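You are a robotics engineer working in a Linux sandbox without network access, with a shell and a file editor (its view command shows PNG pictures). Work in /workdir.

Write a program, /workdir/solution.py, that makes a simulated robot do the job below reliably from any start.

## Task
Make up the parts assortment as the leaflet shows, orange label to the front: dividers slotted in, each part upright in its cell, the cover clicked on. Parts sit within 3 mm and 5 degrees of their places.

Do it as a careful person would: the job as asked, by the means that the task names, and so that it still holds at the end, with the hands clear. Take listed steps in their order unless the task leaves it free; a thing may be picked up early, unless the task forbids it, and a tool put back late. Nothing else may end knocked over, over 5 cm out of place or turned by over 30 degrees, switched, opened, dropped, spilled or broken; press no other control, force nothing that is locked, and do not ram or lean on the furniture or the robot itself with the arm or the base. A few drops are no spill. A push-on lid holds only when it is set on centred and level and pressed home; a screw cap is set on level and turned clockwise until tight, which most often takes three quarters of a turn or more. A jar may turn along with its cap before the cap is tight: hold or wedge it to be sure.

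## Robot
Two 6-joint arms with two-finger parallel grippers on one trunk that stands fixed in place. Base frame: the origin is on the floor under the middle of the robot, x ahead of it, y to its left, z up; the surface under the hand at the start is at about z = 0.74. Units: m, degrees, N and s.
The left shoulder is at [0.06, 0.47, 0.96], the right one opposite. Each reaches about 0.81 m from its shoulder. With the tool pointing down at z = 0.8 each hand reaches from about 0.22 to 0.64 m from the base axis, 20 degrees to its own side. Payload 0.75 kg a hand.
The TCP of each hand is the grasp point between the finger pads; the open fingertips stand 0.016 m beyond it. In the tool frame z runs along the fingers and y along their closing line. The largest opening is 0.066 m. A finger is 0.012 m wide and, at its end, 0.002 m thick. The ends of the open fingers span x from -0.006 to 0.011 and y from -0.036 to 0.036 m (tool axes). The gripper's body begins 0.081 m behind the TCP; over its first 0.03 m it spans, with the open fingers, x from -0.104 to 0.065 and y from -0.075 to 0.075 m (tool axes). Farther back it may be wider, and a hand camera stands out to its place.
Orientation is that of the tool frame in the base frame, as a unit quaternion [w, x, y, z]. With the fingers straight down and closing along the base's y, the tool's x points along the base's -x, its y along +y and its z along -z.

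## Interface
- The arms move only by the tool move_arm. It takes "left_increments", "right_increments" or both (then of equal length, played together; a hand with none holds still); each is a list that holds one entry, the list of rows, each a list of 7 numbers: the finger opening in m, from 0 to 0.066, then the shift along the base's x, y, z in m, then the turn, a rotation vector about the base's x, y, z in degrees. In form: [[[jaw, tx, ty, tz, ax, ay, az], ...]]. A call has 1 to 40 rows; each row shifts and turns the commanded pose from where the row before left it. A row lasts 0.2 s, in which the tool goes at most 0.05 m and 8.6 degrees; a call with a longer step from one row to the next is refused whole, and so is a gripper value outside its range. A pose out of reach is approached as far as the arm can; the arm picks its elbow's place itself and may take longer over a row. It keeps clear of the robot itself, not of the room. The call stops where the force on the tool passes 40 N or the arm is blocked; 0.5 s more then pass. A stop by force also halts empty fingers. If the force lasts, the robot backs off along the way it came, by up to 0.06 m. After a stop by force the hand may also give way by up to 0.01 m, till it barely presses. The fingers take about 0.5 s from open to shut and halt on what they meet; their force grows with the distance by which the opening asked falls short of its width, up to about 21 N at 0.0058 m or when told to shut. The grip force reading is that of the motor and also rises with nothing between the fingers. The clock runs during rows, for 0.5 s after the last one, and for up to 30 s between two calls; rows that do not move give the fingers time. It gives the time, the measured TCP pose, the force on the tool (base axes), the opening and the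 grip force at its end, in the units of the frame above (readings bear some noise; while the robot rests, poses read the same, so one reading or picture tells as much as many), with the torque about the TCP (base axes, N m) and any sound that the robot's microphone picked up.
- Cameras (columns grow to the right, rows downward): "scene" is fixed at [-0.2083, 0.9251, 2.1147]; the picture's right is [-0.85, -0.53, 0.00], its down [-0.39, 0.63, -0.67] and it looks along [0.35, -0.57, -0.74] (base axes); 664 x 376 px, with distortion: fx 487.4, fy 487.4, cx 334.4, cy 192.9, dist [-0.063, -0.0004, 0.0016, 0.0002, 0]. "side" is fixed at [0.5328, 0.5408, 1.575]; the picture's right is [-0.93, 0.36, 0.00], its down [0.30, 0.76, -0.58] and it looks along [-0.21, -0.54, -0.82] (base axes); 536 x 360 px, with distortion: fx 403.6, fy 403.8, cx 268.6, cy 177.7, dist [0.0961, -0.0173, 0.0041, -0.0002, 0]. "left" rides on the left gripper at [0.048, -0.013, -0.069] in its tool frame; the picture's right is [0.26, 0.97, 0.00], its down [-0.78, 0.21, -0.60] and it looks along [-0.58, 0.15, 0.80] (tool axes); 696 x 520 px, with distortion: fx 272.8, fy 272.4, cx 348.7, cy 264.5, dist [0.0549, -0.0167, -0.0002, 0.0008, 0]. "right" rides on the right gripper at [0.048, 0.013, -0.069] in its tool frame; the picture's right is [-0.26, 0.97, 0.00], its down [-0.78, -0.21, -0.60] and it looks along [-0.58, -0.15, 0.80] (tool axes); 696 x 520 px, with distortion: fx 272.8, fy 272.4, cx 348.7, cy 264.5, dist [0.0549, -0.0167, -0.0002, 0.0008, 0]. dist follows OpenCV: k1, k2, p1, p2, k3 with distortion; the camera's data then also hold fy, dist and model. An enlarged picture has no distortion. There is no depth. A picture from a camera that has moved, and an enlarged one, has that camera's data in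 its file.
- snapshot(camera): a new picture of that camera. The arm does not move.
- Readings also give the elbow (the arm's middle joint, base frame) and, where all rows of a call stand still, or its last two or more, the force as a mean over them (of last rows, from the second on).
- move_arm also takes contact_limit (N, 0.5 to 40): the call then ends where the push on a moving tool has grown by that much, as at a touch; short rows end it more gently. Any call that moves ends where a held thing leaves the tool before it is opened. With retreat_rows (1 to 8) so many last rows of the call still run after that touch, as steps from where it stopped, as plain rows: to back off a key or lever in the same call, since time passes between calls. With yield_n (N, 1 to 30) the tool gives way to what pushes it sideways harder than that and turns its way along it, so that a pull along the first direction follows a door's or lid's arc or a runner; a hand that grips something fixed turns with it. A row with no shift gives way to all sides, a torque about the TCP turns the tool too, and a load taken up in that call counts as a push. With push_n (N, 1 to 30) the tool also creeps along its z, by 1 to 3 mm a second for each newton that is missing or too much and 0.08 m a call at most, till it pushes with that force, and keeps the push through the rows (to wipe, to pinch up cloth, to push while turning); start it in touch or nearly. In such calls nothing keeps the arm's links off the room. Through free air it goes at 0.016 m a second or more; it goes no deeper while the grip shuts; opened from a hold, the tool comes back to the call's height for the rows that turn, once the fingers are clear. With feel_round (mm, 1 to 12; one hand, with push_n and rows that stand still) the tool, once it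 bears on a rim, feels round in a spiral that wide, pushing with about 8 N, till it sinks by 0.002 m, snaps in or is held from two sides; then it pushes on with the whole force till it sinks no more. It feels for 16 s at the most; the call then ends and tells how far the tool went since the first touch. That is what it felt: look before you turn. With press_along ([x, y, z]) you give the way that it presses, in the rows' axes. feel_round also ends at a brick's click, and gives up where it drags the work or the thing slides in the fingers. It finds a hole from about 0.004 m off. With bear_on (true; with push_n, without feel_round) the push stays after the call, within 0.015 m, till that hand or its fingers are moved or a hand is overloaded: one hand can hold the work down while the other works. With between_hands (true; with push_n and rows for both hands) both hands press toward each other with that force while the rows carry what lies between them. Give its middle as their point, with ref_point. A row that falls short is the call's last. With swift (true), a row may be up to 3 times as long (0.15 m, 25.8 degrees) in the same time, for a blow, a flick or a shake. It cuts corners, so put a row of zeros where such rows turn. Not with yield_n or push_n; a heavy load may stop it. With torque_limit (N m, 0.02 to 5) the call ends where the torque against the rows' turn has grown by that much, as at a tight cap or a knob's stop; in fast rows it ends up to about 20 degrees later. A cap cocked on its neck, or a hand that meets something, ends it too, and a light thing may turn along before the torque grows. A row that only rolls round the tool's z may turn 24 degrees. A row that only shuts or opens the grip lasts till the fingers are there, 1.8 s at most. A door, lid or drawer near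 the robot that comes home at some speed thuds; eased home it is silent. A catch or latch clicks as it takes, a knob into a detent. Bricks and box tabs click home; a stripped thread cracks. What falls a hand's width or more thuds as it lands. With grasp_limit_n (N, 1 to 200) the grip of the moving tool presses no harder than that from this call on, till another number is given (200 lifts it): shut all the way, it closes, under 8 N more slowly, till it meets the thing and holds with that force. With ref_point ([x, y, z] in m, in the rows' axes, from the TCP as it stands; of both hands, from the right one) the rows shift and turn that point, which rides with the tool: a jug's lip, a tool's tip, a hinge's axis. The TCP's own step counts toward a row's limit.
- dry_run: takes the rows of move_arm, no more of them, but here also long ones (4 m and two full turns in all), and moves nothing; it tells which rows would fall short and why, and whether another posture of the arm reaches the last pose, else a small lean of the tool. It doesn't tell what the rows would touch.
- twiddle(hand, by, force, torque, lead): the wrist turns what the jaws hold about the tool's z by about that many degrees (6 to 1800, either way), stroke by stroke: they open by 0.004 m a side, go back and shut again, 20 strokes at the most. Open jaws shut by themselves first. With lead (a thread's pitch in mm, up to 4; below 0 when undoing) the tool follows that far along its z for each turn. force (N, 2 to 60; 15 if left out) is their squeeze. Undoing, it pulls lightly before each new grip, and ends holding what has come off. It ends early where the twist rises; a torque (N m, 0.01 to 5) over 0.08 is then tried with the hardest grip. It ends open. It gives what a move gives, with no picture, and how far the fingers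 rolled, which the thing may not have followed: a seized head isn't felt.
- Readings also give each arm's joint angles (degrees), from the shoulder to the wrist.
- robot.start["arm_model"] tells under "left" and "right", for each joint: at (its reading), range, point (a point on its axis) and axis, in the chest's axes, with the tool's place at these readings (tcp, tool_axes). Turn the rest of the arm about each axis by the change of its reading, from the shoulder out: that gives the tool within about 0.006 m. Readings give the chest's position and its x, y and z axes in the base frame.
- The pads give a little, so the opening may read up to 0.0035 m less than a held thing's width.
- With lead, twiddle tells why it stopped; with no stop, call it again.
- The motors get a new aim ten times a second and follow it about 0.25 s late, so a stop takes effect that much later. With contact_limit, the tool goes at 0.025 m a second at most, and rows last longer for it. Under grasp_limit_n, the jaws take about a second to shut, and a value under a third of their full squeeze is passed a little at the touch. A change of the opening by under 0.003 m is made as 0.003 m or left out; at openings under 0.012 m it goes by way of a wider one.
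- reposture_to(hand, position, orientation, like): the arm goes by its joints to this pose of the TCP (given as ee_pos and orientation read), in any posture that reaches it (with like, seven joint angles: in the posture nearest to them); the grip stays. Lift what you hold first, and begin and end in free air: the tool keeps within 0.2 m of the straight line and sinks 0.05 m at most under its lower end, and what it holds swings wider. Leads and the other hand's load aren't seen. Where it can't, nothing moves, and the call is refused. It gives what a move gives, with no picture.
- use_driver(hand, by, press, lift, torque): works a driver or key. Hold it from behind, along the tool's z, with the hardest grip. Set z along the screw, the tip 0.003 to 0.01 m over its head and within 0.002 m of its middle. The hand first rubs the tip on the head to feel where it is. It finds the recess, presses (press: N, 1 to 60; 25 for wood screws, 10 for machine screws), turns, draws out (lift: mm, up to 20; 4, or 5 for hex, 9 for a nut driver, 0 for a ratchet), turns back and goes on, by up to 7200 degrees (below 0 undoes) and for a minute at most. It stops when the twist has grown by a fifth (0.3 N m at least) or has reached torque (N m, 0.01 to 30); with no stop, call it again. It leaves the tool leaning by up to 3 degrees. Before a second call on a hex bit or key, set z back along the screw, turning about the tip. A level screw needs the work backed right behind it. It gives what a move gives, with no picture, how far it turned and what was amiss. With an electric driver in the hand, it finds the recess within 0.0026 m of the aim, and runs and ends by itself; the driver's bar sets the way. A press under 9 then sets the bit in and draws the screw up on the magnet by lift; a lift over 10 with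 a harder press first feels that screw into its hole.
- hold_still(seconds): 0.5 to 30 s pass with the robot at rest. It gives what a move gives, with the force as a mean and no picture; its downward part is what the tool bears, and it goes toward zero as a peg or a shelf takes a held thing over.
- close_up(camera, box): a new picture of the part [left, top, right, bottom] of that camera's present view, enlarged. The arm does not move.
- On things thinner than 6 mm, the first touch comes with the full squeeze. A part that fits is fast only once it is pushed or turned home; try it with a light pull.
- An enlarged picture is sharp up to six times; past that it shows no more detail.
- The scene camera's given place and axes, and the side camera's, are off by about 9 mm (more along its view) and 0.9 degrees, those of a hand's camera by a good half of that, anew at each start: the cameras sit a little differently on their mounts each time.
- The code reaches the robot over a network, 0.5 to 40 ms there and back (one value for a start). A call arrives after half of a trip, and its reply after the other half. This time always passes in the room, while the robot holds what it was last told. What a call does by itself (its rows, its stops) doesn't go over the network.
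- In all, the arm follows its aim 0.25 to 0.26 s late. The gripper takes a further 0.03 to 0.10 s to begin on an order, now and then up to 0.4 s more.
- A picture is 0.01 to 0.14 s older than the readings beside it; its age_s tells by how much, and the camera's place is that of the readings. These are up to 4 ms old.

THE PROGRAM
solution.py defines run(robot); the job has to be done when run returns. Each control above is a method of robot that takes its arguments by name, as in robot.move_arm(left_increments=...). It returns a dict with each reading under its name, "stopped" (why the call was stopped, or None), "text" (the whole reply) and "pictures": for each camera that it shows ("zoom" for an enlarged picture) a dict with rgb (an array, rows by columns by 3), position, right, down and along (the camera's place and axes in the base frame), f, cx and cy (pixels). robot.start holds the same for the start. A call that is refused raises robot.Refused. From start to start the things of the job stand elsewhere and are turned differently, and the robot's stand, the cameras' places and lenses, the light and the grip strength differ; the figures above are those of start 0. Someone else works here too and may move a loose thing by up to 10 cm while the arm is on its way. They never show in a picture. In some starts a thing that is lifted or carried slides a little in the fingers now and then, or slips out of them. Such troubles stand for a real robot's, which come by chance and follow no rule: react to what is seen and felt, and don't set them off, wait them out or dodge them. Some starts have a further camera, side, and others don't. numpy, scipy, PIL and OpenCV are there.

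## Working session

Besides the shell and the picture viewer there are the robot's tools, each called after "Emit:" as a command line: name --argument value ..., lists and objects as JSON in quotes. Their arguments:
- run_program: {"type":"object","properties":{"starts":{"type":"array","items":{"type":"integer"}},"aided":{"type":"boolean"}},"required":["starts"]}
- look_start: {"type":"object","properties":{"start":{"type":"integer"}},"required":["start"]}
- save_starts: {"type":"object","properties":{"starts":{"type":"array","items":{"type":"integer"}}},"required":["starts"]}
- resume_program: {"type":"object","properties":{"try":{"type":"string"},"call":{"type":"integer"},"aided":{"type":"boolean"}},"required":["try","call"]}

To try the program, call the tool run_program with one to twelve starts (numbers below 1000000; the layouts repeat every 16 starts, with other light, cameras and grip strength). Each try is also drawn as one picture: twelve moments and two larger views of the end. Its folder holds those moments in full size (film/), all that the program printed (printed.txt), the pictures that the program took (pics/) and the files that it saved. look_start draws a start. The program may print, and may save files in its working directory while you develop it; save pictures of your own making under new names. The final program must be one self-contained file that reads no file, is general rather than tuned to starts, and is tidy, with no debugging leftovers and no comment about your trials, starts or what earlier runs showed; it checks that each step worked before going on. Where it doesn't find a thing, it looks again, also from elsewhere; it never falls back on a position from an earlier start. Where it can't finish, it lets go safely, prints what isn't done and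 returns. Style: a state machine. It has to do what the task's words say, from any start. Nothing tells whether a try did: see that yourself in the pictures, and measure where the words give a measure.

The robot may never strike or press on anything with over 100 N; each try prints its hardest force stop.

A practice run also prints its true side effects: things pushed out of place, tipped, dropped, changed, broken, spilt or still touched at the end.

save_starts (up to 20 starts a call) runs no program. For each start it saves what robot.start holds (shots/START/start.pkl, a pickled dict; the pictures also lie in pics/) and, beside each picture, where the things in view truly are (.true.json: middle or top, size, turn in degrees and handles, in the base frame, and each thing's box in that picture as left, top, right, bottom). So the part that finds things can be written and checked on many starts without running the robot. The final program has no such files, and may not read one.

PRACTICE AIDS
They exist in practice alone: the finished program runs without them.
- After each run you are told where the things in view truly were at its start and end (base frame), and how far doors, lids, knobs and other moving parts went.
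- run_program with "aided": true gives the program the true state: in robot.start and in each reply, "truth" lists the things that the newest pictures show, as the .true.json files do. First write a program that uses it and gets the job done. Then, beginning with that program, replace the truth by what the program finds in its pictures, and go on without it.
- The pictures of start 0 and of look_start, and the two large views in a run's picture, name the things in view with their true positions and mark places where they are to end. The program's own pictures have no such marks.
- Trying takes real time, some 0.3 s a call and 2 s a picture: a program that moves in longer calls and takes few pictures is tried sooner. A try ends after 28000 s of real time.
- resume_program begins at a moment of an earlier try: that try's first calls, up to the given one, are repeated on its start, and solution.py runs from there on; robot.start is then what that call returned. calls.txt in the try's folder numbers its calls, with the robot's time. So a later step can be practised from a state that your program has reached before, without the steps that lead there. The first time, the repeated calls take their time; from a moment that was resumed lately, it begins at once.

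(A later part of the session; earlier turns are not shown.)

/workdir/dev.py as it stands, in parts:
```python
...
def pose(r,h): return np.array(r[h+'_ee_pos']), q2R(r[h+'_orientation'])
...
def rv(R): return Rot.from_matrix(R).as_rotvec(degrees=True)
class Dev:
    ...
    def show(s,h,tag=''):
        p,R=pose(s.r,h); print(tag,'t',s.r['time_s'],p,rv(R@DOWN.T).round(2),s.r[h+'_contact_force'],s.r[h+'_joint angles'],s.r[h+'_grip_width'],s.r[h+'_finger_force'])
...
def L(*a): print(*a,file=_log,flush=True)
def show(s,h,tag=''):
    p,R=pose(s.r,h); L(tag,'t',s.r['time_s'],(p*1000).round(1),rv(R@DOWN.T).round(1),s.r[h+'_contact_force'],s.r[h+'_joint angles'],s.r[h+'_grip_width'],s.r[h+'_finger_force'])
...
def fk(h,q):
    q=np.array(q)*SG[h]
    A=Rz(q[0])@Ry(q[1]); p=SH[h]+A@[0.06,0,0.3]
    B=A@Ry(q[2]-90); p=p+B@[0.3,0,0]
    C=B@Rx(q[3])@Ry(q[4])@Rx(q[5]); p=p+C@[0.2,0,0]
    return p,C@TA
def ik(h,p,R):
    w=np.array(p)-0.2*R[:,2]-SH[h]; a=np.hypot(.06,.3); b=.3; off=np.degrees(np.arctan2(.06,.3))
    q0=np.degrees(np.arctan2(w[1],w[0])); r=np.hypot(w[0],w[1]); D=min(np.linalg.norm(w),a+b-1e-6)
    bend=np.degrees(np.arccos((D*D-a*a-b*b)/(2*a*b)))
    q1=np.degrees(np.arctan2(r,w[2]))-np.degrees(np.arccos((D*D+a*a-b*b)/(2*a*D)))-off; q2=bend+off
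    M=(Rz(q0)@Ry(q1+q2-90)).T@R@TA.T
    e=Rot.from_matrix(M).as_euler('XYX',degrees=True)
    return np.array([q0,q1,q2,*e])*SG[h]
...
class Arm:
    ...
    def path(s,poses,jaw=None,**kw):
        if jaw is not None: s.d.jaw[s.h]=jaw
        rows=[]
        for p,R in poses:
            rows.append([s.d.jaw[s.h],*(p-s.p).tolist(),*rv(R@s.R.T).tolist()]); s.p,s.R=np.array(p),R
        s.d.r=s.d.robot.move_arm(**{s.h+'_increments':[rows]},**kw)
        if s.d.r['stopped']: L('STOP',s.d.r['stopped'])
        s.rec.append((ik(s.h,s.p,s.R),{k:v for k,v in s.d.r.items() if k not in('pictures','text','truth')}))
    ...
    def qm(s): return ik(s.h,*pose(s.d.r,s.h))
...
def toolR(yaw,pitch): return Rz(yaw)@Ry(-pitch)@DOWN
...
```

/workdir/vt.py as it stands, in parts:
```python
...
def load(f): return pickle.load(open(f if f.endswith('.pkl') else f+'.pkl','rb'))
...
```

```bash
cd /workdir; cat runs/012_start3/log.txt | cut -c1-900
```

```text
arrive 3.7 qc-qm [ 0.26  0.99 -0.79 -1.66 -0.09  1.28] qc-qr [ 0.3  0.8 -0.6 -1.7 -0.1  1.3] dp [-3.5 -1.6  4.1] [-0.4, 1.8, 3.0]
time_s: 3.7
left_ee_pos: [0.3285, 0.2492, 1.0009]
left_orientation: [-0.004, 0.171, 0.985, -0.003]
left_contact_force: [5.1, -4.4, 1.3]
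left_moment: [0.07, -0.04, 0.05]
left_grip_width: 0.0661
left_finger_force: 0.0
left_joint angles: [39.2, -0.9, 0.0, 102.5, 0.5, 78.7, 19.3]
left_elbow: [0.102, 0.4348, 1.261]
right_ee_pos: [0.3965, -0.0816, 0.8841]
right_orientation: [0.157, -0.377, 0.91, 0.075]
right_contact_force: [-0.4, 1.8, 3.0]
right_moment: [-0.06, 0.03, -0.06]
right_grip_width: 0.0661
right_finger_force: 0.0
right_joint angles: [49.2, 24.5, 0.0, 92.6, -0.6, 42.9, 4.6]
right_elbow: [0.1758, -0.335, 1.2079]
right joints allow a turn about the tool's z of: [170.0, -180.0]
chest position: [-0.0, -0.0001, 0.96]
chest axes: [[1.0, 0.0, 0.0], [0.0, 1.0, 0.0], [0.0, 0.0, 1.0]]
zero [49.22  24.377 92.764 -0.448 42.778  4.487]
zero [49.221 24.37  92.818 -0.449 42.731  4.49 ]
zero [49.22  24.411 92.792 -0.448 42.716  4.488]
zero [49.204 24.449 92.944 -0.442 42.526  4.47 ]
zero [49.204 24.458 92.951 -0.442 42.51   4.47 ]
hold [49.192 24.533 92.872 -0.509 42.665  4.498]
hold [49.134 24.595 92.851 -0.405 42.725  4.376]
joint 0 1 lag [ 0.81  0.62 -0.84 -1.8  -0.19  1.65]
   own [ 0.049 -0.012  0.04   0.145  0.184  0.234  0.308  0.425  0.482  0.554]
   others [ 0.554  0.21  -0.211  0.075  0.466 -0.227]
joint 0 -1 lag [ 0.26  0.51 -0.77 -1.92  0.16  1.92]
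   own [-0.032 -0.039 -0.177 -0.146 -0.263 -0.335 -0.343 -0.53  -0.602 -0.609]
   others [-0.609  0.093 -0.051  0.167 -0.543 -0.191]
joint 1 1 lag [ 0.38  1.11 -1.09 -1.94  0.6   1.92]
   own [0.192 0.218 0.239 0.393 0.412 0.556 0.562 0.548 0.604 0.634]
   others [-0.132  0.634  0.274  0.204 -0.453 -0.258]
joint 1 -1 lag [ 0.38 -0.48 -0.81 -1.93  0.15  1.85]
   own [-0.025 -0.081 -0.087 -0.097 -0.215 -0.279 -0.434 -0.48  -0.473 -0.778]
   others [-0.    -0.778 -0.146 -0.087 -0.212  0.115]
joint 2 1 lag [ 0.46 -0.26 -0.77 -2.05 -0.01  2.08]
   own [0.085 0.306 0.441 0.52  0.82  0.835 1.145 1.193 1.187 1.345]
   others [-0.075 -0.257  1.345  0.165 -0.109 -0.134]
joint 2 -1 lag [ 0.51 -0.14 -1.1  -1.74 -0.1   1.75]
   own [ 0.002 -0.335 -0.448 -0.531 -0.581 -0.554 -0.869 -0.886 -0.984 -1.044]
   others [-0.025 -0.074 -1.044 -0.194 -0.133  0.37 ]
joint 3 1 lag [ 0.53  0.01 -1.   -1.47  0.07  1.94]
   own [0.24  0.243 0.239 0.156 0.151 0.815 0.742 0.66  0.673 0.715]
   others [-0.058 -0.072 -0.235  0.715  0.045 -0.283]
joint 3 -1 lag [ 0.56  0.02 -0.81 -2.17 -0.14  1.86]
   own [-0.207 -0.207 -0.668 -0.795 -0.794 -0.867 -0.813 -0.799 -0.799 -0.79 ]
   others [-0.058 -0.058 -0.108 -0.79  -0.057  0.127]
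joint 4 1 lag [ 0.55  0.14 -0.99 -1.58  0.52  1.79]
   own [0.432 0.448 0.463 0.371 0.355 0.355 0.429 0.444 0.444 0.397]
   others [ 0.026 -0.023  0.003 -0.281  0.397  0.131]
joint 4 -1 lag [ 0.57  0.18 -0.92 -1.79 -0.07  1.89]
   own [-0.57  -0.555 -0.53  -0.515 -0.483 -0.752 -0.743 -0.727 -0.696 -1.166]
   others [-0.009 -0.042 -0.041 -0.124 -1.166 -0.018]
joint 5 1 lag [ 0.57  0.26 -0.99 -1.51  0.23  1.77]
   own [0.144 0.146 0.146 0.146 0.32  0.456 0.456 0.777 0.777 0.777]
   others [-0.01  -0.044  0.059  0.092 -0.13   0.777]
joint 5 -1 lag [ 0.55  0.24 -0.78 -1.58 -0.18  1.22]
   own [-0.273 -0.275 -0.264 -0.41  -0.412 -0.408 -0.421 -0.295 -0.282 -0.284]
   others [-0.008  0.017 -0.17  -0.392 -0.054 -0.284]
time_s: 110.1
left_ee_pos: [0.3274, 0.2514, 1.0027]
left_orientation: [-0.003, 0.171, 0.985, -0.005]
left_contact_force: [-0.5, -0.1, -0.1]
left_moment: [0.01, 0.01, 0.02]
left_grip_width: 0.0661
left_finger_force: 0.0
left_joint angles: [38.9, -1.5, 0.0, 102.9, 0.7, 78.7, 19.1]
left_elbow: [0.1001, 0.438, 1.261]
right_ee_pos: [0.513, -0.0229, 0.8809]
right_orientation: [0.095, -0.382, 0.918, 0.051]
right_contact_force: [-5.5, -3.6, 0.5]
right_moment: [-0.04, -0.05, -0.11]
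right_grip_width: 0.0661
right_finger_force: 0.0
right_joint angles: [44.2, 65.4, 0.0, 15.9, 1.4, 86.5, -1.0]
right_elbow: [0.2731, -0.2621, 1.0311]
right hand out of reach, approached as far as the arm can: row 5 (row 5: the arm is stretched; short by 0.012 m and 0.0 degrees)
right joints allow a turn about the tool's z of: [170.0, -170.0]
chest position: [-0.0, -0.0001, 0.96]
chest axes: [[1.0, 0.0, 0.0], [0.0, 1.0, 0.0], [0.0, 0.0, 1.0]]
None
far 110.1 qc-qm [-4.62  4.99 -5.66 -1.43 12.97 -4.48] qc-qr [-4.6  4.3 -4.4 -1.4 12.3 -4.4] dp [-237.  -122.9  -19.1] [-5.5, -3.6, 0.5]
back 113.7 qc-qm [-31.76  37.87 -59.93  55.42  20.77 -81.29] qc-qr [-31.8  37.7 -59.8  55.4  20.8 -81.3] dp [-235.  -123.6   -8.5] [1.0, 4.1, -1.8]
time_s: 113.7
left_ee_pos: [0.3274, 0.2513, 1.0027]
left_orientation: [-0.003, 0.171, 0.985, -0.005]
left_contact_force: [-0.3, -0.9, 0.0]
left_moment: [-0.02, 0.0, 0.02]
left_grip_width: 0.0661
left_finger_force: 0.1
left_joint angles: [38.9, -1.5, 0.0, 102.9, 0.7, 78.7, 19.1]
left_elbow: [0.1001, 0.438, 1.261]
right_ee_pos: [0.165, -0.2036, 0.8715]
right_orientation: [0.264, -0.367, 0.885, 0.116]
right_contact_force: [1.0, 4.1, -1.8]
right_moment: [0.04, 0.06, 0.07]
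right_grip_width: 0.0661
right_finger_force: 0.0
right_joint angles: [81.3, -12.4, 0.0, 151.8, -57.7, 22.0, 87.2]
right_elbow: [0.0589, -0.476, 1.266]
right joints allow a turn about the tool's z of: [90.0, -260.0]
chest position: [-0.0, -0.0001, 0.96]
chest axes: [[1.0, 0.0, 0.0], [0.0, 1.0, 0.0], [0.0, 0.0, 1.0]]
```

```bash
cd /workdir
python3 - <<'EOF'
import pickle,json
s=pickle.load(open('shots/3/start.pkl','rb'))
print([k for k in s]); p=s['pictures']['right']; print({k:v for k,v in p.items() if k!='rgb'})
print(json.dumps(s['arm_model']['right'])[:1500])
for i in range(16):
    s=pickle.load(open(f'shots/{i}/start.pkl','rb')); print(i,s['left_orientation'],s['right_orientation'],s['left_ee_pos'],s['left_joint angles'])
EOF
```

```text
['stopped', 'text', 'time_s', 'left_ee_pos', 'left_orientation', 'left_contact_force', 'left_moment', 'left_grip_width', 'left_finger_force', 'left_joint angles', 'left_elbow', 'right_ee_pos', 'right_orientation', 'right_contact_force', 'right_moment', 'right_grip_width', 'right_finger_force', 'right_joint angles', 'right_elbow', 'chest position', 'chest axes', 'pictures', 'arm_model']
{'position': array([ 0.2875, -0.0993,  1.0907]), 'right': array([ 0.2531,  0.9673, -0.0197]), 'down': array([ 0.7853, -0.1935,  0.5882]), 'along': array([ 0.5651, -0.1644, -0.8085]), 'f': 272.8, 'cx': 348.7, 'cy': 264.5, 'fy': 272.4, 'dist': array([ 0.0549, -0.0167, -0.0002,  0.0008,  0.    ]), 'model': 'radial', 'age_s': 0.037}
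{"at": [52.46, 19.0, 0.0, 71.59, 0.09, 90.64, 52.12], "range": [[-175.0, 175.0], [-104.0, 70.0], [0.0, 0.0], [2.0, 178.0], [-175.0, 175.0], [-105.0, 126.0], [-175.0, 175.0]], "point": [[0.06, -0.47, -0.0481], [0.06, -0.47, 0.0], [0.06, -0.47, 0.0], [0.1538, -0.3479, 0.2643], [0.2757, -0.1893, 0.2622], [0.3366, -0.11, 0.2611], [0.3351, -0.1117, 0.1564]], "axis": [[0.0, 0.0, 1.0], [-0.793, 0.6093, 0.0], [0.0, 0.0, 0.0], [-0.793, 0.6093, 0.0], [0.6092, 0.7929, -0.0104], [-0.793, 0.6093, 0.0016], [-0.0144, -0.0161, -0.9998]], "slides": [false, false, false, false, false, false, false], "tcp": [0.3338, -0.1132, 0.0614], "tool_axes": [[-0.9999, -0.0051, 0.0137], [-0.0054, 0.9999, -0.016], [-0.0136, -0.0161, -0.9998]]}
0 [-0.005, 0.002, 1.0, 0.01] [-0.009, -0.003, 1.0, -0.007] [0.2861, 0.046, 1.065] [61.9, 27.9, 0.0, 49.2, 0.0, 104.3, 61.7]
1 [-0.006, 0.002, 1.0, 0.01] [-0.007, -0.003, 1.0, -0.007] [0.2767, 0.0863, 1.0745] [60.5, 17.9, 0.0, 63.0, 0.1, 100.4, 60.3]
2 [-0.006, 0.002, 1.0, 0.009] [-0.007, -0.004, 1.0, -0.007] [0.3342, 0.1153, 1.0263] [52.3, 18.7, 0.0, 71.1, 0.0, 91.5, 52.1]
3 [-0.006, 0.003, 1.0, 0.008] [-0.007, -0.003, 1.0, -0.008] [0.3363, 0.1094, 0.9999] [52.5, 20.1, 0.0, 74.0, 0.0, 87.1, 52.2]
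4 [-0.007, 0.001, 1.0, 0.009] [-0.008, -0.001, 1.0, -0.006] [0.3303, 0.1259, 0.9844] [51.9, 17.2, 0.0, 81.4, 0.0, 82.7, 51.7]
5 [-0.01, 0.0, 1.0, 0.002] [-0.005, -0.003, 1.0, -0.01] [0.4364, 0.4115, 0.9767] [8.8, 6.8, 0.0, 97.5, 0.0, 76.9, 8.7]
6 [-0.007, 0.002, 1.0, 0.009] [-0.008, -0.001, 1.0, -0.006] [0.3421, 0.0894, 1.021] [53.5, 24.5, 0.0, 63.2, 0.0, 93.7, 53.2]
7 [-0.009, 0.002, 1.0, 0.006] [-0.007, -0.003, 1.0, -0.01] [0.4035, 0.2605, 1.0396] [31.4, 9.2, 0.0, 82.3, 0.0, 89.8, 31.2]
8 [-0.007, 0.001, 1.0, 0.009] [-0.007, -0.002, 1.0, -0.009] [0.309, 0.1736, 1.0668] [50.0, 6.2, 0.0, 80.9, 0.0, 94.1, 49.8]
9 [-0.009, 0.0, 1.0, 0.006] [-0.007, -0.002, 1.0, -0.009] [0.4058, 0.252, 0.9852] [32.2, 11.6, 0.0, 89.4, 0.0, 80.3, 32.1]
10 [-0.008, 0.002, 1.0, 0.006] [-0.007, -0.002, 1.0, -0.009] [0.3568, 0.2177, 1.0301] [40.4, 6.7, 0.0, 87.3, 0.1, 87.1, 40.1]
11 [-0.008, 0.001, 1.0, 0.005] [-0.005, -0.003, 1.0, -0.009] [0.3631, 0.2913, 0.9933] [30.5, 0.6, 0.0, 102.1, 0.0, 78.3, 30.4]
12 [-0.01, 0.001, 1.0, 0.005] [-0.005, -0.002, 1.0, -0.01] [0.4519, 0.2578, 0.9741] [28.4, 19.1, 0.0, 80.5, 0.0, 81.7, 28.3]
13 [-0.008, 0.002, 1.0, 0.007] [-0.007, -0.003, 1.0, -0.009] [0.3506, 0.2274, 1.0338] [39.8, 4.6, 0.0, 89.4, 0.0, 87.3, 39.6]
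14 [-0.009, 0.002, 1.0, 0.006] [-0.007, -0.003, 1.0, -0.009] [0.3606, 0.2577, 1.032] [35.2, 2.7, 0.0, 92.1, 0.0, 86.5, 35.0]
15 [-0.011, -0.002, 1.0, -0.007] [-0.006, -0.002, 1.0, -0.007] [0.3624, 0.667, 0.9597] [-33.1, 4.3, 0.0, 104.2, 0.0, 73.1, -32.9]
```

```bash
cd /workdir; cat > solution.py <<'EOF'
import sys; sys.path.insert(0,'/workdir')
from dev import *
class S:
    def __init__(s,d,h):
        s.d=d; s.h=h; s.A=Arm(d,h); s.x=np.c_[np.zeros(6),[.3,.8,.35,.3,.3,.4]]; s.P=np.array([np.diag([.6**2,.15**2])]*6); s.way=np.zeros(6); s.rec=[]
    def sync(s,p,R):
        q=Rot.from_matrix(R).as_quat(); s.d.r=s.d.robot.reposture_to(hand=s.h,position=list(map(float,p)),orientation=[q[3],*q[:3]],like=list(np.insert(ik(s.h,p,R),2,0)))
        s.A.p,s.A.R=np.array(p),R
    def to(s,p,R,release=0,step=0.02,still=np.array([.03,.03,.04,.12,.12,.12]),hold=1):
        A=s.A; p0,R0=pose(s.d.r,s.h); w=rv(R@R0.T); n=int(max(1,np.ceil(np.linalg.norm(p-p0)/step),np.ceil(np.linalg.norm(w)/5)))
        prev=A.qm(); q0=prev.copy(); qc=A.qc(); rows=[]; act=np.zeros(6,bool)
        for k in range(1,n+1):
            q=ik(s.h,p0+(p-p0)*k/n,Rot.from_rotvec(w*k/n,degrees=True).as_matrix()@R0)
            mv=np.abs(q-prev)>still; s.way[mv]=np.sign(q-prev)[mv]; prev[mv]=q[mv]; act|=mv
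            qc=np.where(act,q+s.x[:,0]+s.way*s.x[:,1],qc); rows.append(fk(s.h,qc))
        rows+=[rows[-1]]*hold
        if release: rows+=[rows[-1],fk(s.h,qc-act*s.way*s.x[:,1]*release)]
        A.path(rows); qm=A.qm()
        s.rec.append(dict(q0=q0,q=q,qc=qc,qm=qm,way=s.way.copy(),act=act,x=s.x.copy(),t=s.d.r['time_s']))
        for j in range(6):
            s.P[j][0,0]+=0.03**2+(0.012*np.abs(qm-q0).max())**2; s.P[j][1,1]+=0.01**2
            if act[j]:
                H=np.array([1,s.way[j]]); K=s.P[j]@H/(H@s.P[j]@H+(0.1 if j<3 else 0.15)**2); s.x[j]+=K*(qc[j]-qm[j]-H@s.x[j]); s.P[j]=s.P[j]-np.outer(K,H@s.P[j])
        pm,Rm=pose(s.d.r,s.h); return (pm-p)*1000,rv(Rm@R.T)
def run(robot):
    d=Dev(robot); a=S(d,'right'); b=S(d,'left'); rng=np.random.default_rng(1)
    b.sync(np.array([0.33,0.25,1.0]),toolR(-20,0)); b.A.show('sync')
    a.sync(np.array([0.40,-0.08,0.93]),toolR(45,20)); a.A.show('sync'); L(d.r['text'])
    for trial in range(16):
        rel=0.8*(trial%2); R=toolR(rng.uniform(0,90),rng.uniform(18,25)); p=np.array([0.40,-0.04,0.83])+rng.uniform(-1,1,3)*[.04,.04,0]
        L('trial',trial,'release',rel)
        for dz in (0.07,0.025,0.008,0.008,0.008,0.0):
            if dz==0.008 and trial%4>1: p=p+rng.normal(0,0.001,3)
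            e=a.to(p+[0,0,dz],R,release=rel); L('  ',dz,e[0].round(1),e[1].round(2))
            if dz==0.0:
                p1=pose(d.r,'right')[0]; d.r=robot.hold_still(seconds=2); L('   drift',((pose(d.r,'right')[0]-p1)*1000).round(1))
        L(a.x.T.round(2))
    pickle.dump(a.rec,open('rec.pkl','wb'))
EOF
```

```text
(no output)
```

Emit:
run_program --starts '[3]'

```text
start 3: the program ran to its end; ended at 176 s after 114 calls; force stops 0; side effects: none; picture: runs/013_start3/film.png
truly, at the start (base frame, m): grey assortment case middle [0.421, -0.034, 0.752], turned -95.0 degrees; long white divider middle [0.29, -0.276, 0.754], turned -76.0 degrees; long white divider middle [0.322, -0.268, 0.754], turned -76.0 degrees; short orange divider middle [0.354, -0.26, 0.754], turned -76.0 degrees; short orange divider middle [0.386, -0.252, 0.754], turned -76.0 degrees; silver capacitor middle [0.381, 0.392, 0.763], turned 3.0 degrees; red wire spool middle [0.578, -0.032, 0.758], turned -172.0 degrees; yellow transformer middle [0.488, 0.132, 0.759], turned 91.0 degrees; green pilot lamp middle [0.328, 0.25, 0.761], turned 145.0 degrees; copper choke middle [0.513, 0.205, 0.758], turned 143.0 degrees; pink capacitor middle [0.596, 0.298, 0.761], turned 21.0 degrees; gold heat sink middle [0.243, 0.169, 0.757], turned -65.0 degrees; cream rheostat middle [0.349, 0.131, 0.763], turned -31.0 degrees; fluted black knob middle [0.588, 0.101, 0.757], turned -110.0 degrees; clear cover middle [0.531, -0.252, 0.775], turned -96.0 degrees; divider stand middle [0.338, -0.264, 0.745], turned -76.0 degrees
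truly, at the end (base frame, m): grey assortment case middle [0.421, -0.034, 0.752], turned -95.0 degrees; long white divider middle [0.29, -0.276, 0.754], turned -76.0 degrees; long white divider middle [0.322, -0.268, 0.754], turned -76.0 degrees; short orange divider middle [0.354, -0.26, 0.754], turned -76.0 degrees; short orange divider middle [0.386, -0.252, 0.754], turned -76.0 degrees; silver capacitor middle [0.381, 0.392, 0.763], turned 3.0 degrees; red wire spool middle [0.578, -0.032, 0.758], turned -172.0 degrees; yellow transformer middle [0.488, 0.132, 0.759], turned 91.0 degrees; green pilot lamp middle [0.328, 0.25, 0.761], turned 145.0 degrees; copper choke middle [0.513, 0.205, 0.758], turned 143.0 degrees; pink capacitor middle [0.596, 0.298, 0.761], turned 21.0 degrees; gold heat sink middle [0.243, 0.169, 0.757], turned -65.0 degrees; cream rheostat middle [0.349, 0.131, 0.763], turned -31.0 degrees; fluted black knob middle [0.588, 0.101, 0.757], turned -110.0 degrees; clear cover middle [0.531, -0.252, 0.775], turned -96.0 degrees; divider stand middle [0.338, -0.264, 0.745], turned -76.0 degrees
```

```bash
cd /workdir; grep -v '^left\|^right\|^chest' runs/013_start3/log.txt | cut -c1-200 | sed 's/  */ /g'
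```

```text
sync 1.3 qc-qm [-0.29 -1.39 0.05 0.08 -0.15 -0.16] qc-qr [-0.3 -1.5 0.2 0.1 -0.1 -0.2] dp [-0.5 -1.5 -8.2] [4.4, -5.2, 1.4]
sync 2.8 qc-qm [-0.24 -0.49 -0.1 0. -0.21 -0.29] qc-qr [-0.3 -0.6 0.1 0. -0.3 -0.2] dp [-2.6 0.3 -5.3] [0.5, 1.0, 3.3]
time_s: 2.8
trial 0 release 0.0
 0.07 [ -4.6 -3. -16.2] [-1.74 0.98 -0.05]
 0.025 [ 3.5 -1.3 0.1] [-0.11 -0.09 -0.21]
 0.008 [ 2.1 -0.8 -0.3] [ 0.07 0.11 -0.25]
 0.008 [ 0.5 -1.3 -1.9] [0.1 0.07 0.27]
 0.008 [0.3 0.2 0.5] [-0.11 -0.23 0.03]
 0.0 [-0.7 0.7 0.4] [0.18 0.01 0.01]
 drift [ 0. -0.2 -0.7]
[[-0. -1.31 -0.42 0.18 -0.28 -0.2 ]
 [ 0.26 0.74 0.45 0.25 0.27 0.39]]
trial 1 release 0.8
 0.07 [ 0.6 -1.3 0.4] [ 0.02 0.02 -0.3 ]
 0.025 [-1.9 0.9 0.4] [0.16 0.16 0. ]
 0.008 [0.4 0. 0.8] [ 0.23 -0.2 0.23]
 0.008 [ 0.1 -0.9 0. ] [-0.2 0.03 0.15]
 0.008 [-1. -0.2 -2.4] [-0.11 0.33 -0.17]
 0.0 [1.1 2.1 0.9] [ 0.36 -0.15 0.14]
 drift [-0.2 -0.1 -0.2]
[[ 0. -1.18 -0.57 0.05 -0.17 -0.16]
 [ 0.23 0.74 0.47 0.26 0.2 0.39]]
trial 2 release 0.0
 0.07 [-1.2 -0.7 0.4] [ 0.23 -0.05 0.19]
 0.025 [ 0.6 1.3 -1.8] [-0.25 0.06 0.11]
 0.008 [0. 1.1 0.1] [-0.02 -0.05 0.01]
 0.008 [-0.4 -0.2 -2.2] [0.02 0.11 0.04]
 0.008 [ 1. -0.5 0.2] [-0.17 -0.02 0. ]
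 0.0 [ 0.4 -0.3 -1.4] [-0.05 -0.24 0.13]
 drift [-0.2 -0.3 -0.7]
[[-0.02 -1.3 -0.68 -0. 0.07 0.09]
 [ 0.24 0.67 0.51 0.23 0.18 0.33]]
trial 3 release 0.8
 0.07 [2.1 0.9 3.2] [ 0.27 -0.25 -0.24]
 0.025 [-2.3 0.2 0.6] [-0.15 0.22 0.35]
 0.008 [-0.8 -0.7 -0.4] [ 0.02 -0.02 -0.11]
 0.008 [ 1.9 -1.8 -1. ] [-0.39 -0.1 -0.05]
 0.008 [-0.9 -0.3 -0.8] [-0.13 0.11 0.08]
 0.0 [ 1.5 -0.1 -1. ] [ 0.1 -0.13 0.03]
 drift [-0.1 0. -0.1]
[[ 0.07 -1.22 -0.37 0.19 -0.15 -0.09]
 [ 0.22 0.68 0.46 0.14 0.18 0.27]]
trial 4 release 0.0
 0.07 [-1.9 0.6 -0.6] [-0. 0.21 0.23]
 0.025 [-0.4 0.2 -0.3] [ 0.06 0.32 -0.1 ]
 0.008 [ 0.3 -0.4 -0.9] [-0.27 0.19 -0.17]
 0.008 [-0.7 -0.4 -3.1] [-0.14 0.2 -0.26]
 0.008 [ 0.1 -0.6 -1.4] [-0.08 -0.16 0.1 ]
 0.0 [ 0.4 0.2 -0.8] [ 0.05 -0.02 0.01]
 drift [ 0.2 0. -0.1]
[[-0.03 -1.45 -0.34 -0.27 -0.33 0.12]
 [ 0.21 0.71 0.49 0.15 0.2 0.29]]
trial 5 release 0.8
 0.07 [0.6 0.8 1.4] [ 0.09 -0.24 -0.02]
 0.025 [-1.5 -1.7 0.7] [-0.22 -0.09 0.25]
 0.008 [ 0.7 -1.3 -1.4] [-0.22 -0.17 -0.19]
 0.008 [2.4 1.4 1.8] [ 0.34 -0.34 -0.12]
 0.008 [-1.5 -1.1 -2.2] [-0.35 0.15 -0.04]
 0.0 [-0.3 0.4 0.4] [ 0.04 -0.02 0.18]
 drift [0.3 0.2 0.3]
[[-0.09 -1.18 -0.51 0.15 -0.17 -0. ]
 [ 0.22 0.72 0.35 0.15 0.21 0.29]]
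trial 6 release 0.0
 0.07 [ 0.7 -0.9 -0.6] [-0.01 0.15 -0.16]
 0.025 [1.2 0.2 0.8] [ 0.18 -0.15 -0.04]
 0.008 [-0.3 0.9 0.5] [ 0.26 -0.21 -0.22]
 0.008 [-1.2 0. -1.5] [-0.26 0.36 0.22]
 0.008 [ 0.8 -0.4 0.3] [ 0.12 -0.14 -0.47]
 0.0 [-0.5 -1.2 -0.4] [-0.06 -0.05 0.05]
 drift [-0.3 0. -0.4]
[[ 0.01 -1.16 -0.63 0.03 -0. -0.08]
 [ 0.22 0.72 0.29 0.15 0.12 0.21]]
trial 7 release 0.8
 0.07 [0.7 0.2 1.1] [ 0.08 -0.32 0.1 ]
 0.025 [-1.1 -0.8 -0.5] [-0.32 0.12 0.08]
 0.008 [ 0.8 -0.2 -1. ] [-0.23 0.18 0.1 ]
 0.008 [0.9 1.5 0.7] [ 0.44 0.1 -0.21]
 0.008 [-0.4 0.7 -0.3] [ 0.13 0.17 -0.23]
 0.0 [ 0.5 0.9 -0. ] [ 0.15 -0.08 -0.27]
 drift [-0.2 -0.1 -0.2]
[[ 0.08 -1.24 -0.41 0.1 -0.07 -0.24]
 [ 0.21 0.72 0.3 0.17 0.15 0.23]]
trial 8 release 0.0
 0.07 [-0.9 0.5 -1. ] [-0.23 0.22 0.03]
 0.025 [1.1 0.7 2.4] [ 0.41 -0.21 0.28]
 0.008 [ 1. 0.2 -0.2] [-0.24 0.09 -0.16]
 0.008 [-0.6 0.6 -1.4] [-0.08 -0.09 -0.11]
 0.008 [-1.2 0.5 -0.8] [-0.05 0.35 0.14]
 0.0 [ 0.4 -0.4 1.1] [-0.11 -0.46 0.06]
 drift [-0.3 -0.3 -0.9]
[[ 0.01 -1.44 -0.01 0.11 -0.38 -0.35]
 [ 0.22 0.76 0.3 0.17 0.11 0.24]]
trial 9 release 0.8
 0.07 [-0. -0.7 -0.2] [ 0. -0.26 0.2 ]
 0.025 [-1.8 -1.2 1. ] [-0. 0.14 0.27]
 0.008 [-0.2 -0.3 0.7] [-0.12 -0.05 0.07]
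 0.008 [-1.1 -0.1 -1.8] [-0.12 0.41 -0.18]
 0.008 [ 0.8 0.8 -0.3] [ 0.18 -0.26 -0.04]
 0.0 [0.9 1.5 0.4] [ 0.19 -0.11 0.08]
 drift [0.1 0. 0. ]
[[ 0.03 -1.16 -0.45 0.06 -0.17 0.04]
 [ 0.22 0.78 0.29 0.14 0.12 0.22]]
trial 10 release 0.0
 0.07 [-1.3 -0. -2.4] [-0.44 0.35 0.19]
 0.025 [0.2 2. 2.3] [ 0.25 -0.15 -0.04]
 0.008 [0.5 0.2 1.6] [ 0.4 -0.24 -0.13]
 0.008 [ 0.6 -1.3 -1.3] [ 0.18 0.43 -0.04]
 0.008 [ 0.6 -1.2 -1.4] [-0.14 0.28 -0.11]
 0.0 [-0.7 1.3 -2.2] [-0.12 -0.08 0.01]
 drift [-0.1 -0.2 -0.5]
[[ 0. -1.49 -0.15 -0.29 -0.38 0.3 ]
 [ 0.23 0.78 0.32 0.07 0.13 0.15]]
trial 11 release 0.8
 0.07 [ 1. -2.9 0.2] [-0.05 -0.16 -0.26]
 0.025 [0. 2. 1.] [ 0.26 -0.22 0.19]
 0.008 [-1.3 -0.2 0.4] [-0.35 0.07 0.2 ]
 0.008 [-1.4 2.1 0.3] [0.1 0.22 0.18]
 0.008 [ 0.8 0.2 -0.5] [-0.02 0.09 -0.23]
 0.0 [-0.7 -0.6 -0.7] [-0.35 -0.03 -0.19]
 drift [0.2 0. 0.1]
[[-0.01 -1.26 -0.41 -0.03 -0.33 0.09]
 [ 0.22 0.79 0.34 0.01 0.16 0.1 ]]
trial 12 release 0.0
 0.07 [-0.3 -1. -0.8] [0.2 0.04 0.12]
 0.025 [1.2 1.7 0.1] [ 0.37 -0.16 -0.09]
 0.008 [0.9 1.3 0. ] [-0.19 0. -0.3 ]
 0.008 [ 0.1 0.6 -0.8] [-0.03 0.02 0.08]
 0.008 [ 0.1 0.5 -0.7] [-0.03 0.02 0.08]
 0.0 [-0.7 1.1 0.6] [-0.14 0.24 -0.05]
 drift [ 0.1 -0.4 -1.1]
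[[ 0.1 -1.44 -0.26 -0.2 -0.09 0.1 ]
 [ 0.22 0.77 0.45 0.01 0.2 0.1 ]]
trial 13 release 0.8
 0.07 [ 0.1 -0. -0.1] [-0.18 -0.19 0.08]
 0.025 [-0.9 -0.2 0.1] [0.02 0.16 0.16]
 0.008 [-1.1 -1.4 0.2] [-0.32 0.4 0. ]
 0.008 [0.8 0.1 0.1] [ 0.07 -0.03 -0.23]
 0.008 [0.8 0.7 0.7] [ 0.24 -0.23 0.02]
 0.0 [ 0.7 -1.1 1.8] [ 0.05 -0.3 -0.17]
 drift [ 0.1 -0.1 0. ]
[[ 0.05 -1.28 -0.41 -0.07 -0.3 0.22]
 [ 0.22 0.8 0.42 0.02 0.22 0.11]]
trial 14 release 0.0
 0.07 [-0.5 -0.5 2.4] [ 0.2 -0.04 0.05]
 0.025 [ 0.2 0.6 -1.2] [ 0.08 -0.05 0. ]
 0.008 [ 0.3 0.4 -0.9] [ 0.13 -0.16 -0.11]
 0.008 [0.7 0.4 0.5] [-0.06 0.16 -0.26]
 0.008 [0.3 1.2 1.4] [ 0.08 -0.19 0.24]
 0.0 [-1. -0.1 -0.9] [ 0.08 -0.05 0. ]
 drift [-0.2 -0.5 -1.6]
[[-0.02 -1.08 -0.5 -0.08 -0.11 0.08]
 [ 0.24 0.79 0.37 -0. 0.14 0.1 ]]
trial 15 release 0.8
 0.07 [-0.2 -0.8 -0.8] [-0.11 0.2 -0.36]
 0.025 [-1. -0.4 -0.9] [-0.12 -0.11 0.48]
 0.008 [ 0.2 -0.5 -0.5] [-0.12 -0.11 0.48]
 0.008 [1.2 0.2 1.2] [-0.05 -0.04 -0.12]
 0.008 [ 1.2 -0.1 0.2] [ 0.14 -0.2 -0.12]
 0.0 [-0.1 0.2 0.8] [ 0.07 0.26 -0.08]
 drift [0.3 0.5 0.2]
[[ 0.05 -1.06 -0.62 -0.05 -0.15 0.05]
 [ 0.24 0.8 0.3 -0. 0.09 0.14]]
```

```bash
cd /workdir; cat > t4.py <<'EOF'
import pickle,numpy as np,cv2
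np.set_printoptions(precision=2,suppress=True,linewidth=170)
r=pickle.load(open('runs/013_start3/rec.pkl','rb'))
g=lambda k:np.array([x[k] for x in r])
q0,q,qc,qm,way,act=map(g,['q0','q','qc','qm','way','act'])
lag=qc-qm; mv=qm-q0
im=np.full((760,1500,3),255,np.uint8)
for j in range(6):
    ox,oy=(j%3)*500+250,(j//3)*380+190; c=np.median(lag[:,j])
    cv2.line(im,(ox-240,oy),(ox+240,oy),(200,200,200)); cv2.line(im,(ox,oy-180),(ox,oy+180),(200,200,200))
    for k in (-1,-.5,.5,1): cv2.line(im,(ox-240,int(oy-k*120)),(ox+240,int(oy-k*120)),(235,235,235))
    for i in range(len(r)):
        x=np.arcsinh(mv[i,j]/0.3)*45; col=(0,0,255) if way[i,j]>0 else (255,0,0)
        cv2.circle(im,(int(ox+x),int(oy-(lag[i,j]-c)*120)),3,col,-1 if act[i,j] else 1)
    cv2.putText(im,f'j{j} c={c:.2f}',(ox-240,oy-160),0,0.6,(0,0,0))
cv2.imwrite('my/lag.png',im)
for j in range(6):
    X=np.c_[np.ones(len(r)),way[:,j]][act[:,j]]; y=lag[act[:,j],j]; b=np.linalg.lstsq(X,y,rcond=None)[0]; e=y-X@b
    print(j,b,e.std().round(3),'autocorr',[np.corrcoef(e[k:],e[:-k])[0,1].round(2) for k in (1,2,3,6)])
EOF
python3 t4.py
```

```text
0 [0.01 0.22] 0.086 autocorr [np.float64(0.11), np.float64(-0.07), np.float64(-0.03), np.float64(-0.02)]
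1 [-1.26  0.75] 0.182 autocorr [np.float64(0.47), np.float64(0.21), np.float64(0.13), np.float64(-0.1)]
2 [-0.45  0.4 ] 0.273 autocorr [np.float64(0.32), np.float64(0.18), np.float64(0.14), np.float64(-0.1)]
3 [0.03 0.15] 0.219 autocorr [np.float64(0.18), np.float64(-0.09), np.float64(0.08), np.float64(0.12)]
4 [-0.19  0.16] 0.246 autocorr [np.float64(0.07), np.float64(0.04), np.float64(0.08), np.float64(-0.0)]
5 [-0.01  0.24] 0.247 autocorr [np.float64(0.26), np.float64(0.13), np.float64(0.27), np.float64(0.12)]
```

View /workdir/my/lag.png

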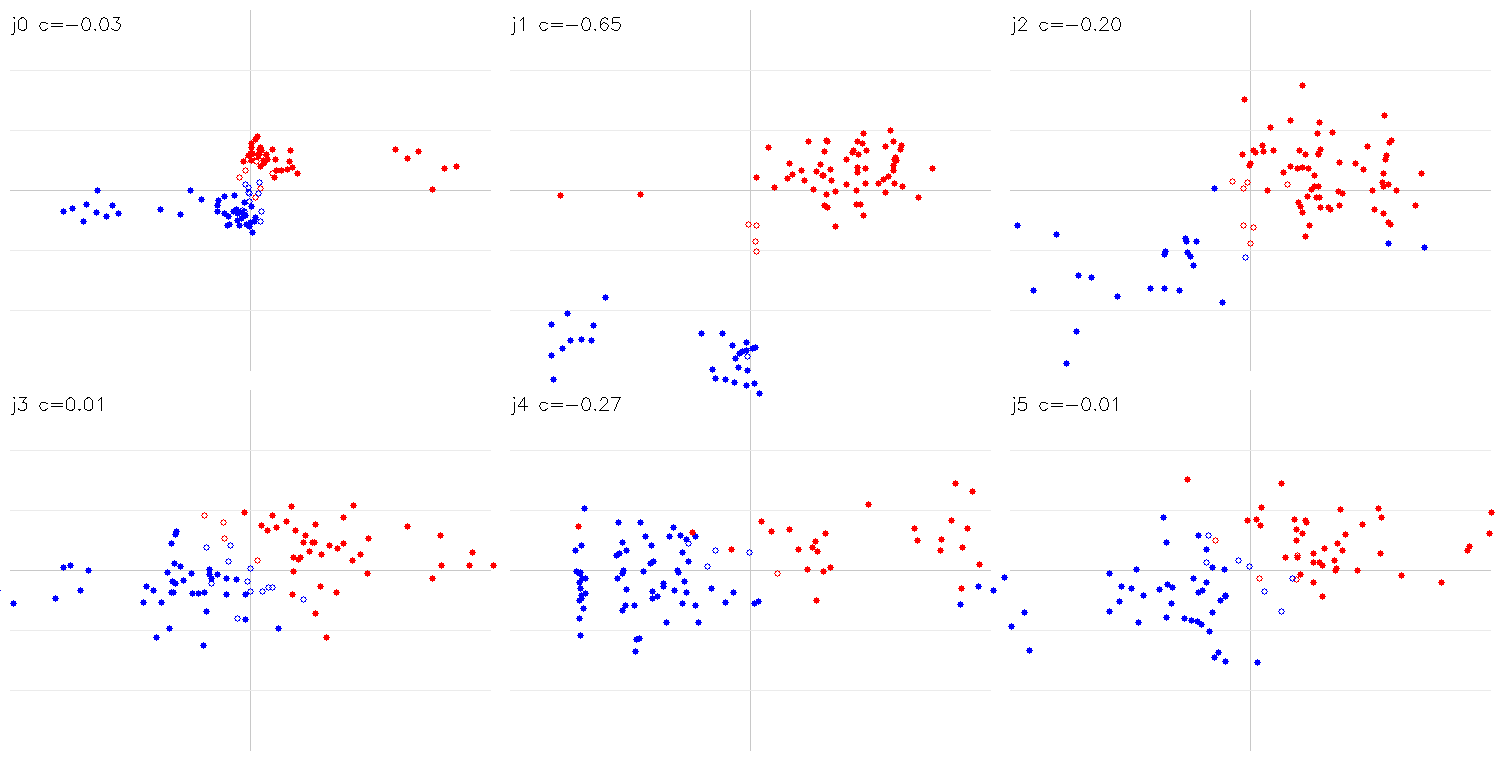

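```bash
cd /workdir
cat > t5.py <<'EOF'
from vt import *
ims=[]
for i in range(16):
    s=pickle.load(open(f'shots/{i}/start.pkl','rb')); 
    im=s['pictures']['right']['rgb'][::-1,::-1,::-1]
    im=cv2.resize(im[120:400,150:520],None,fx=1.08,fy=1.08,interpolation=cv2.INTER_CUBIC); cv2.putText(im,str(i),(5,20),0,0.7,(0,255,255),2); ims.append(im)
cv2.imwrite('my/leafs.png',np.vstack([np.hstack(ims[k:k+4]) for k in range(0,16,4)]))
EOF
python3 t5.py
```

```text
(no output)
```

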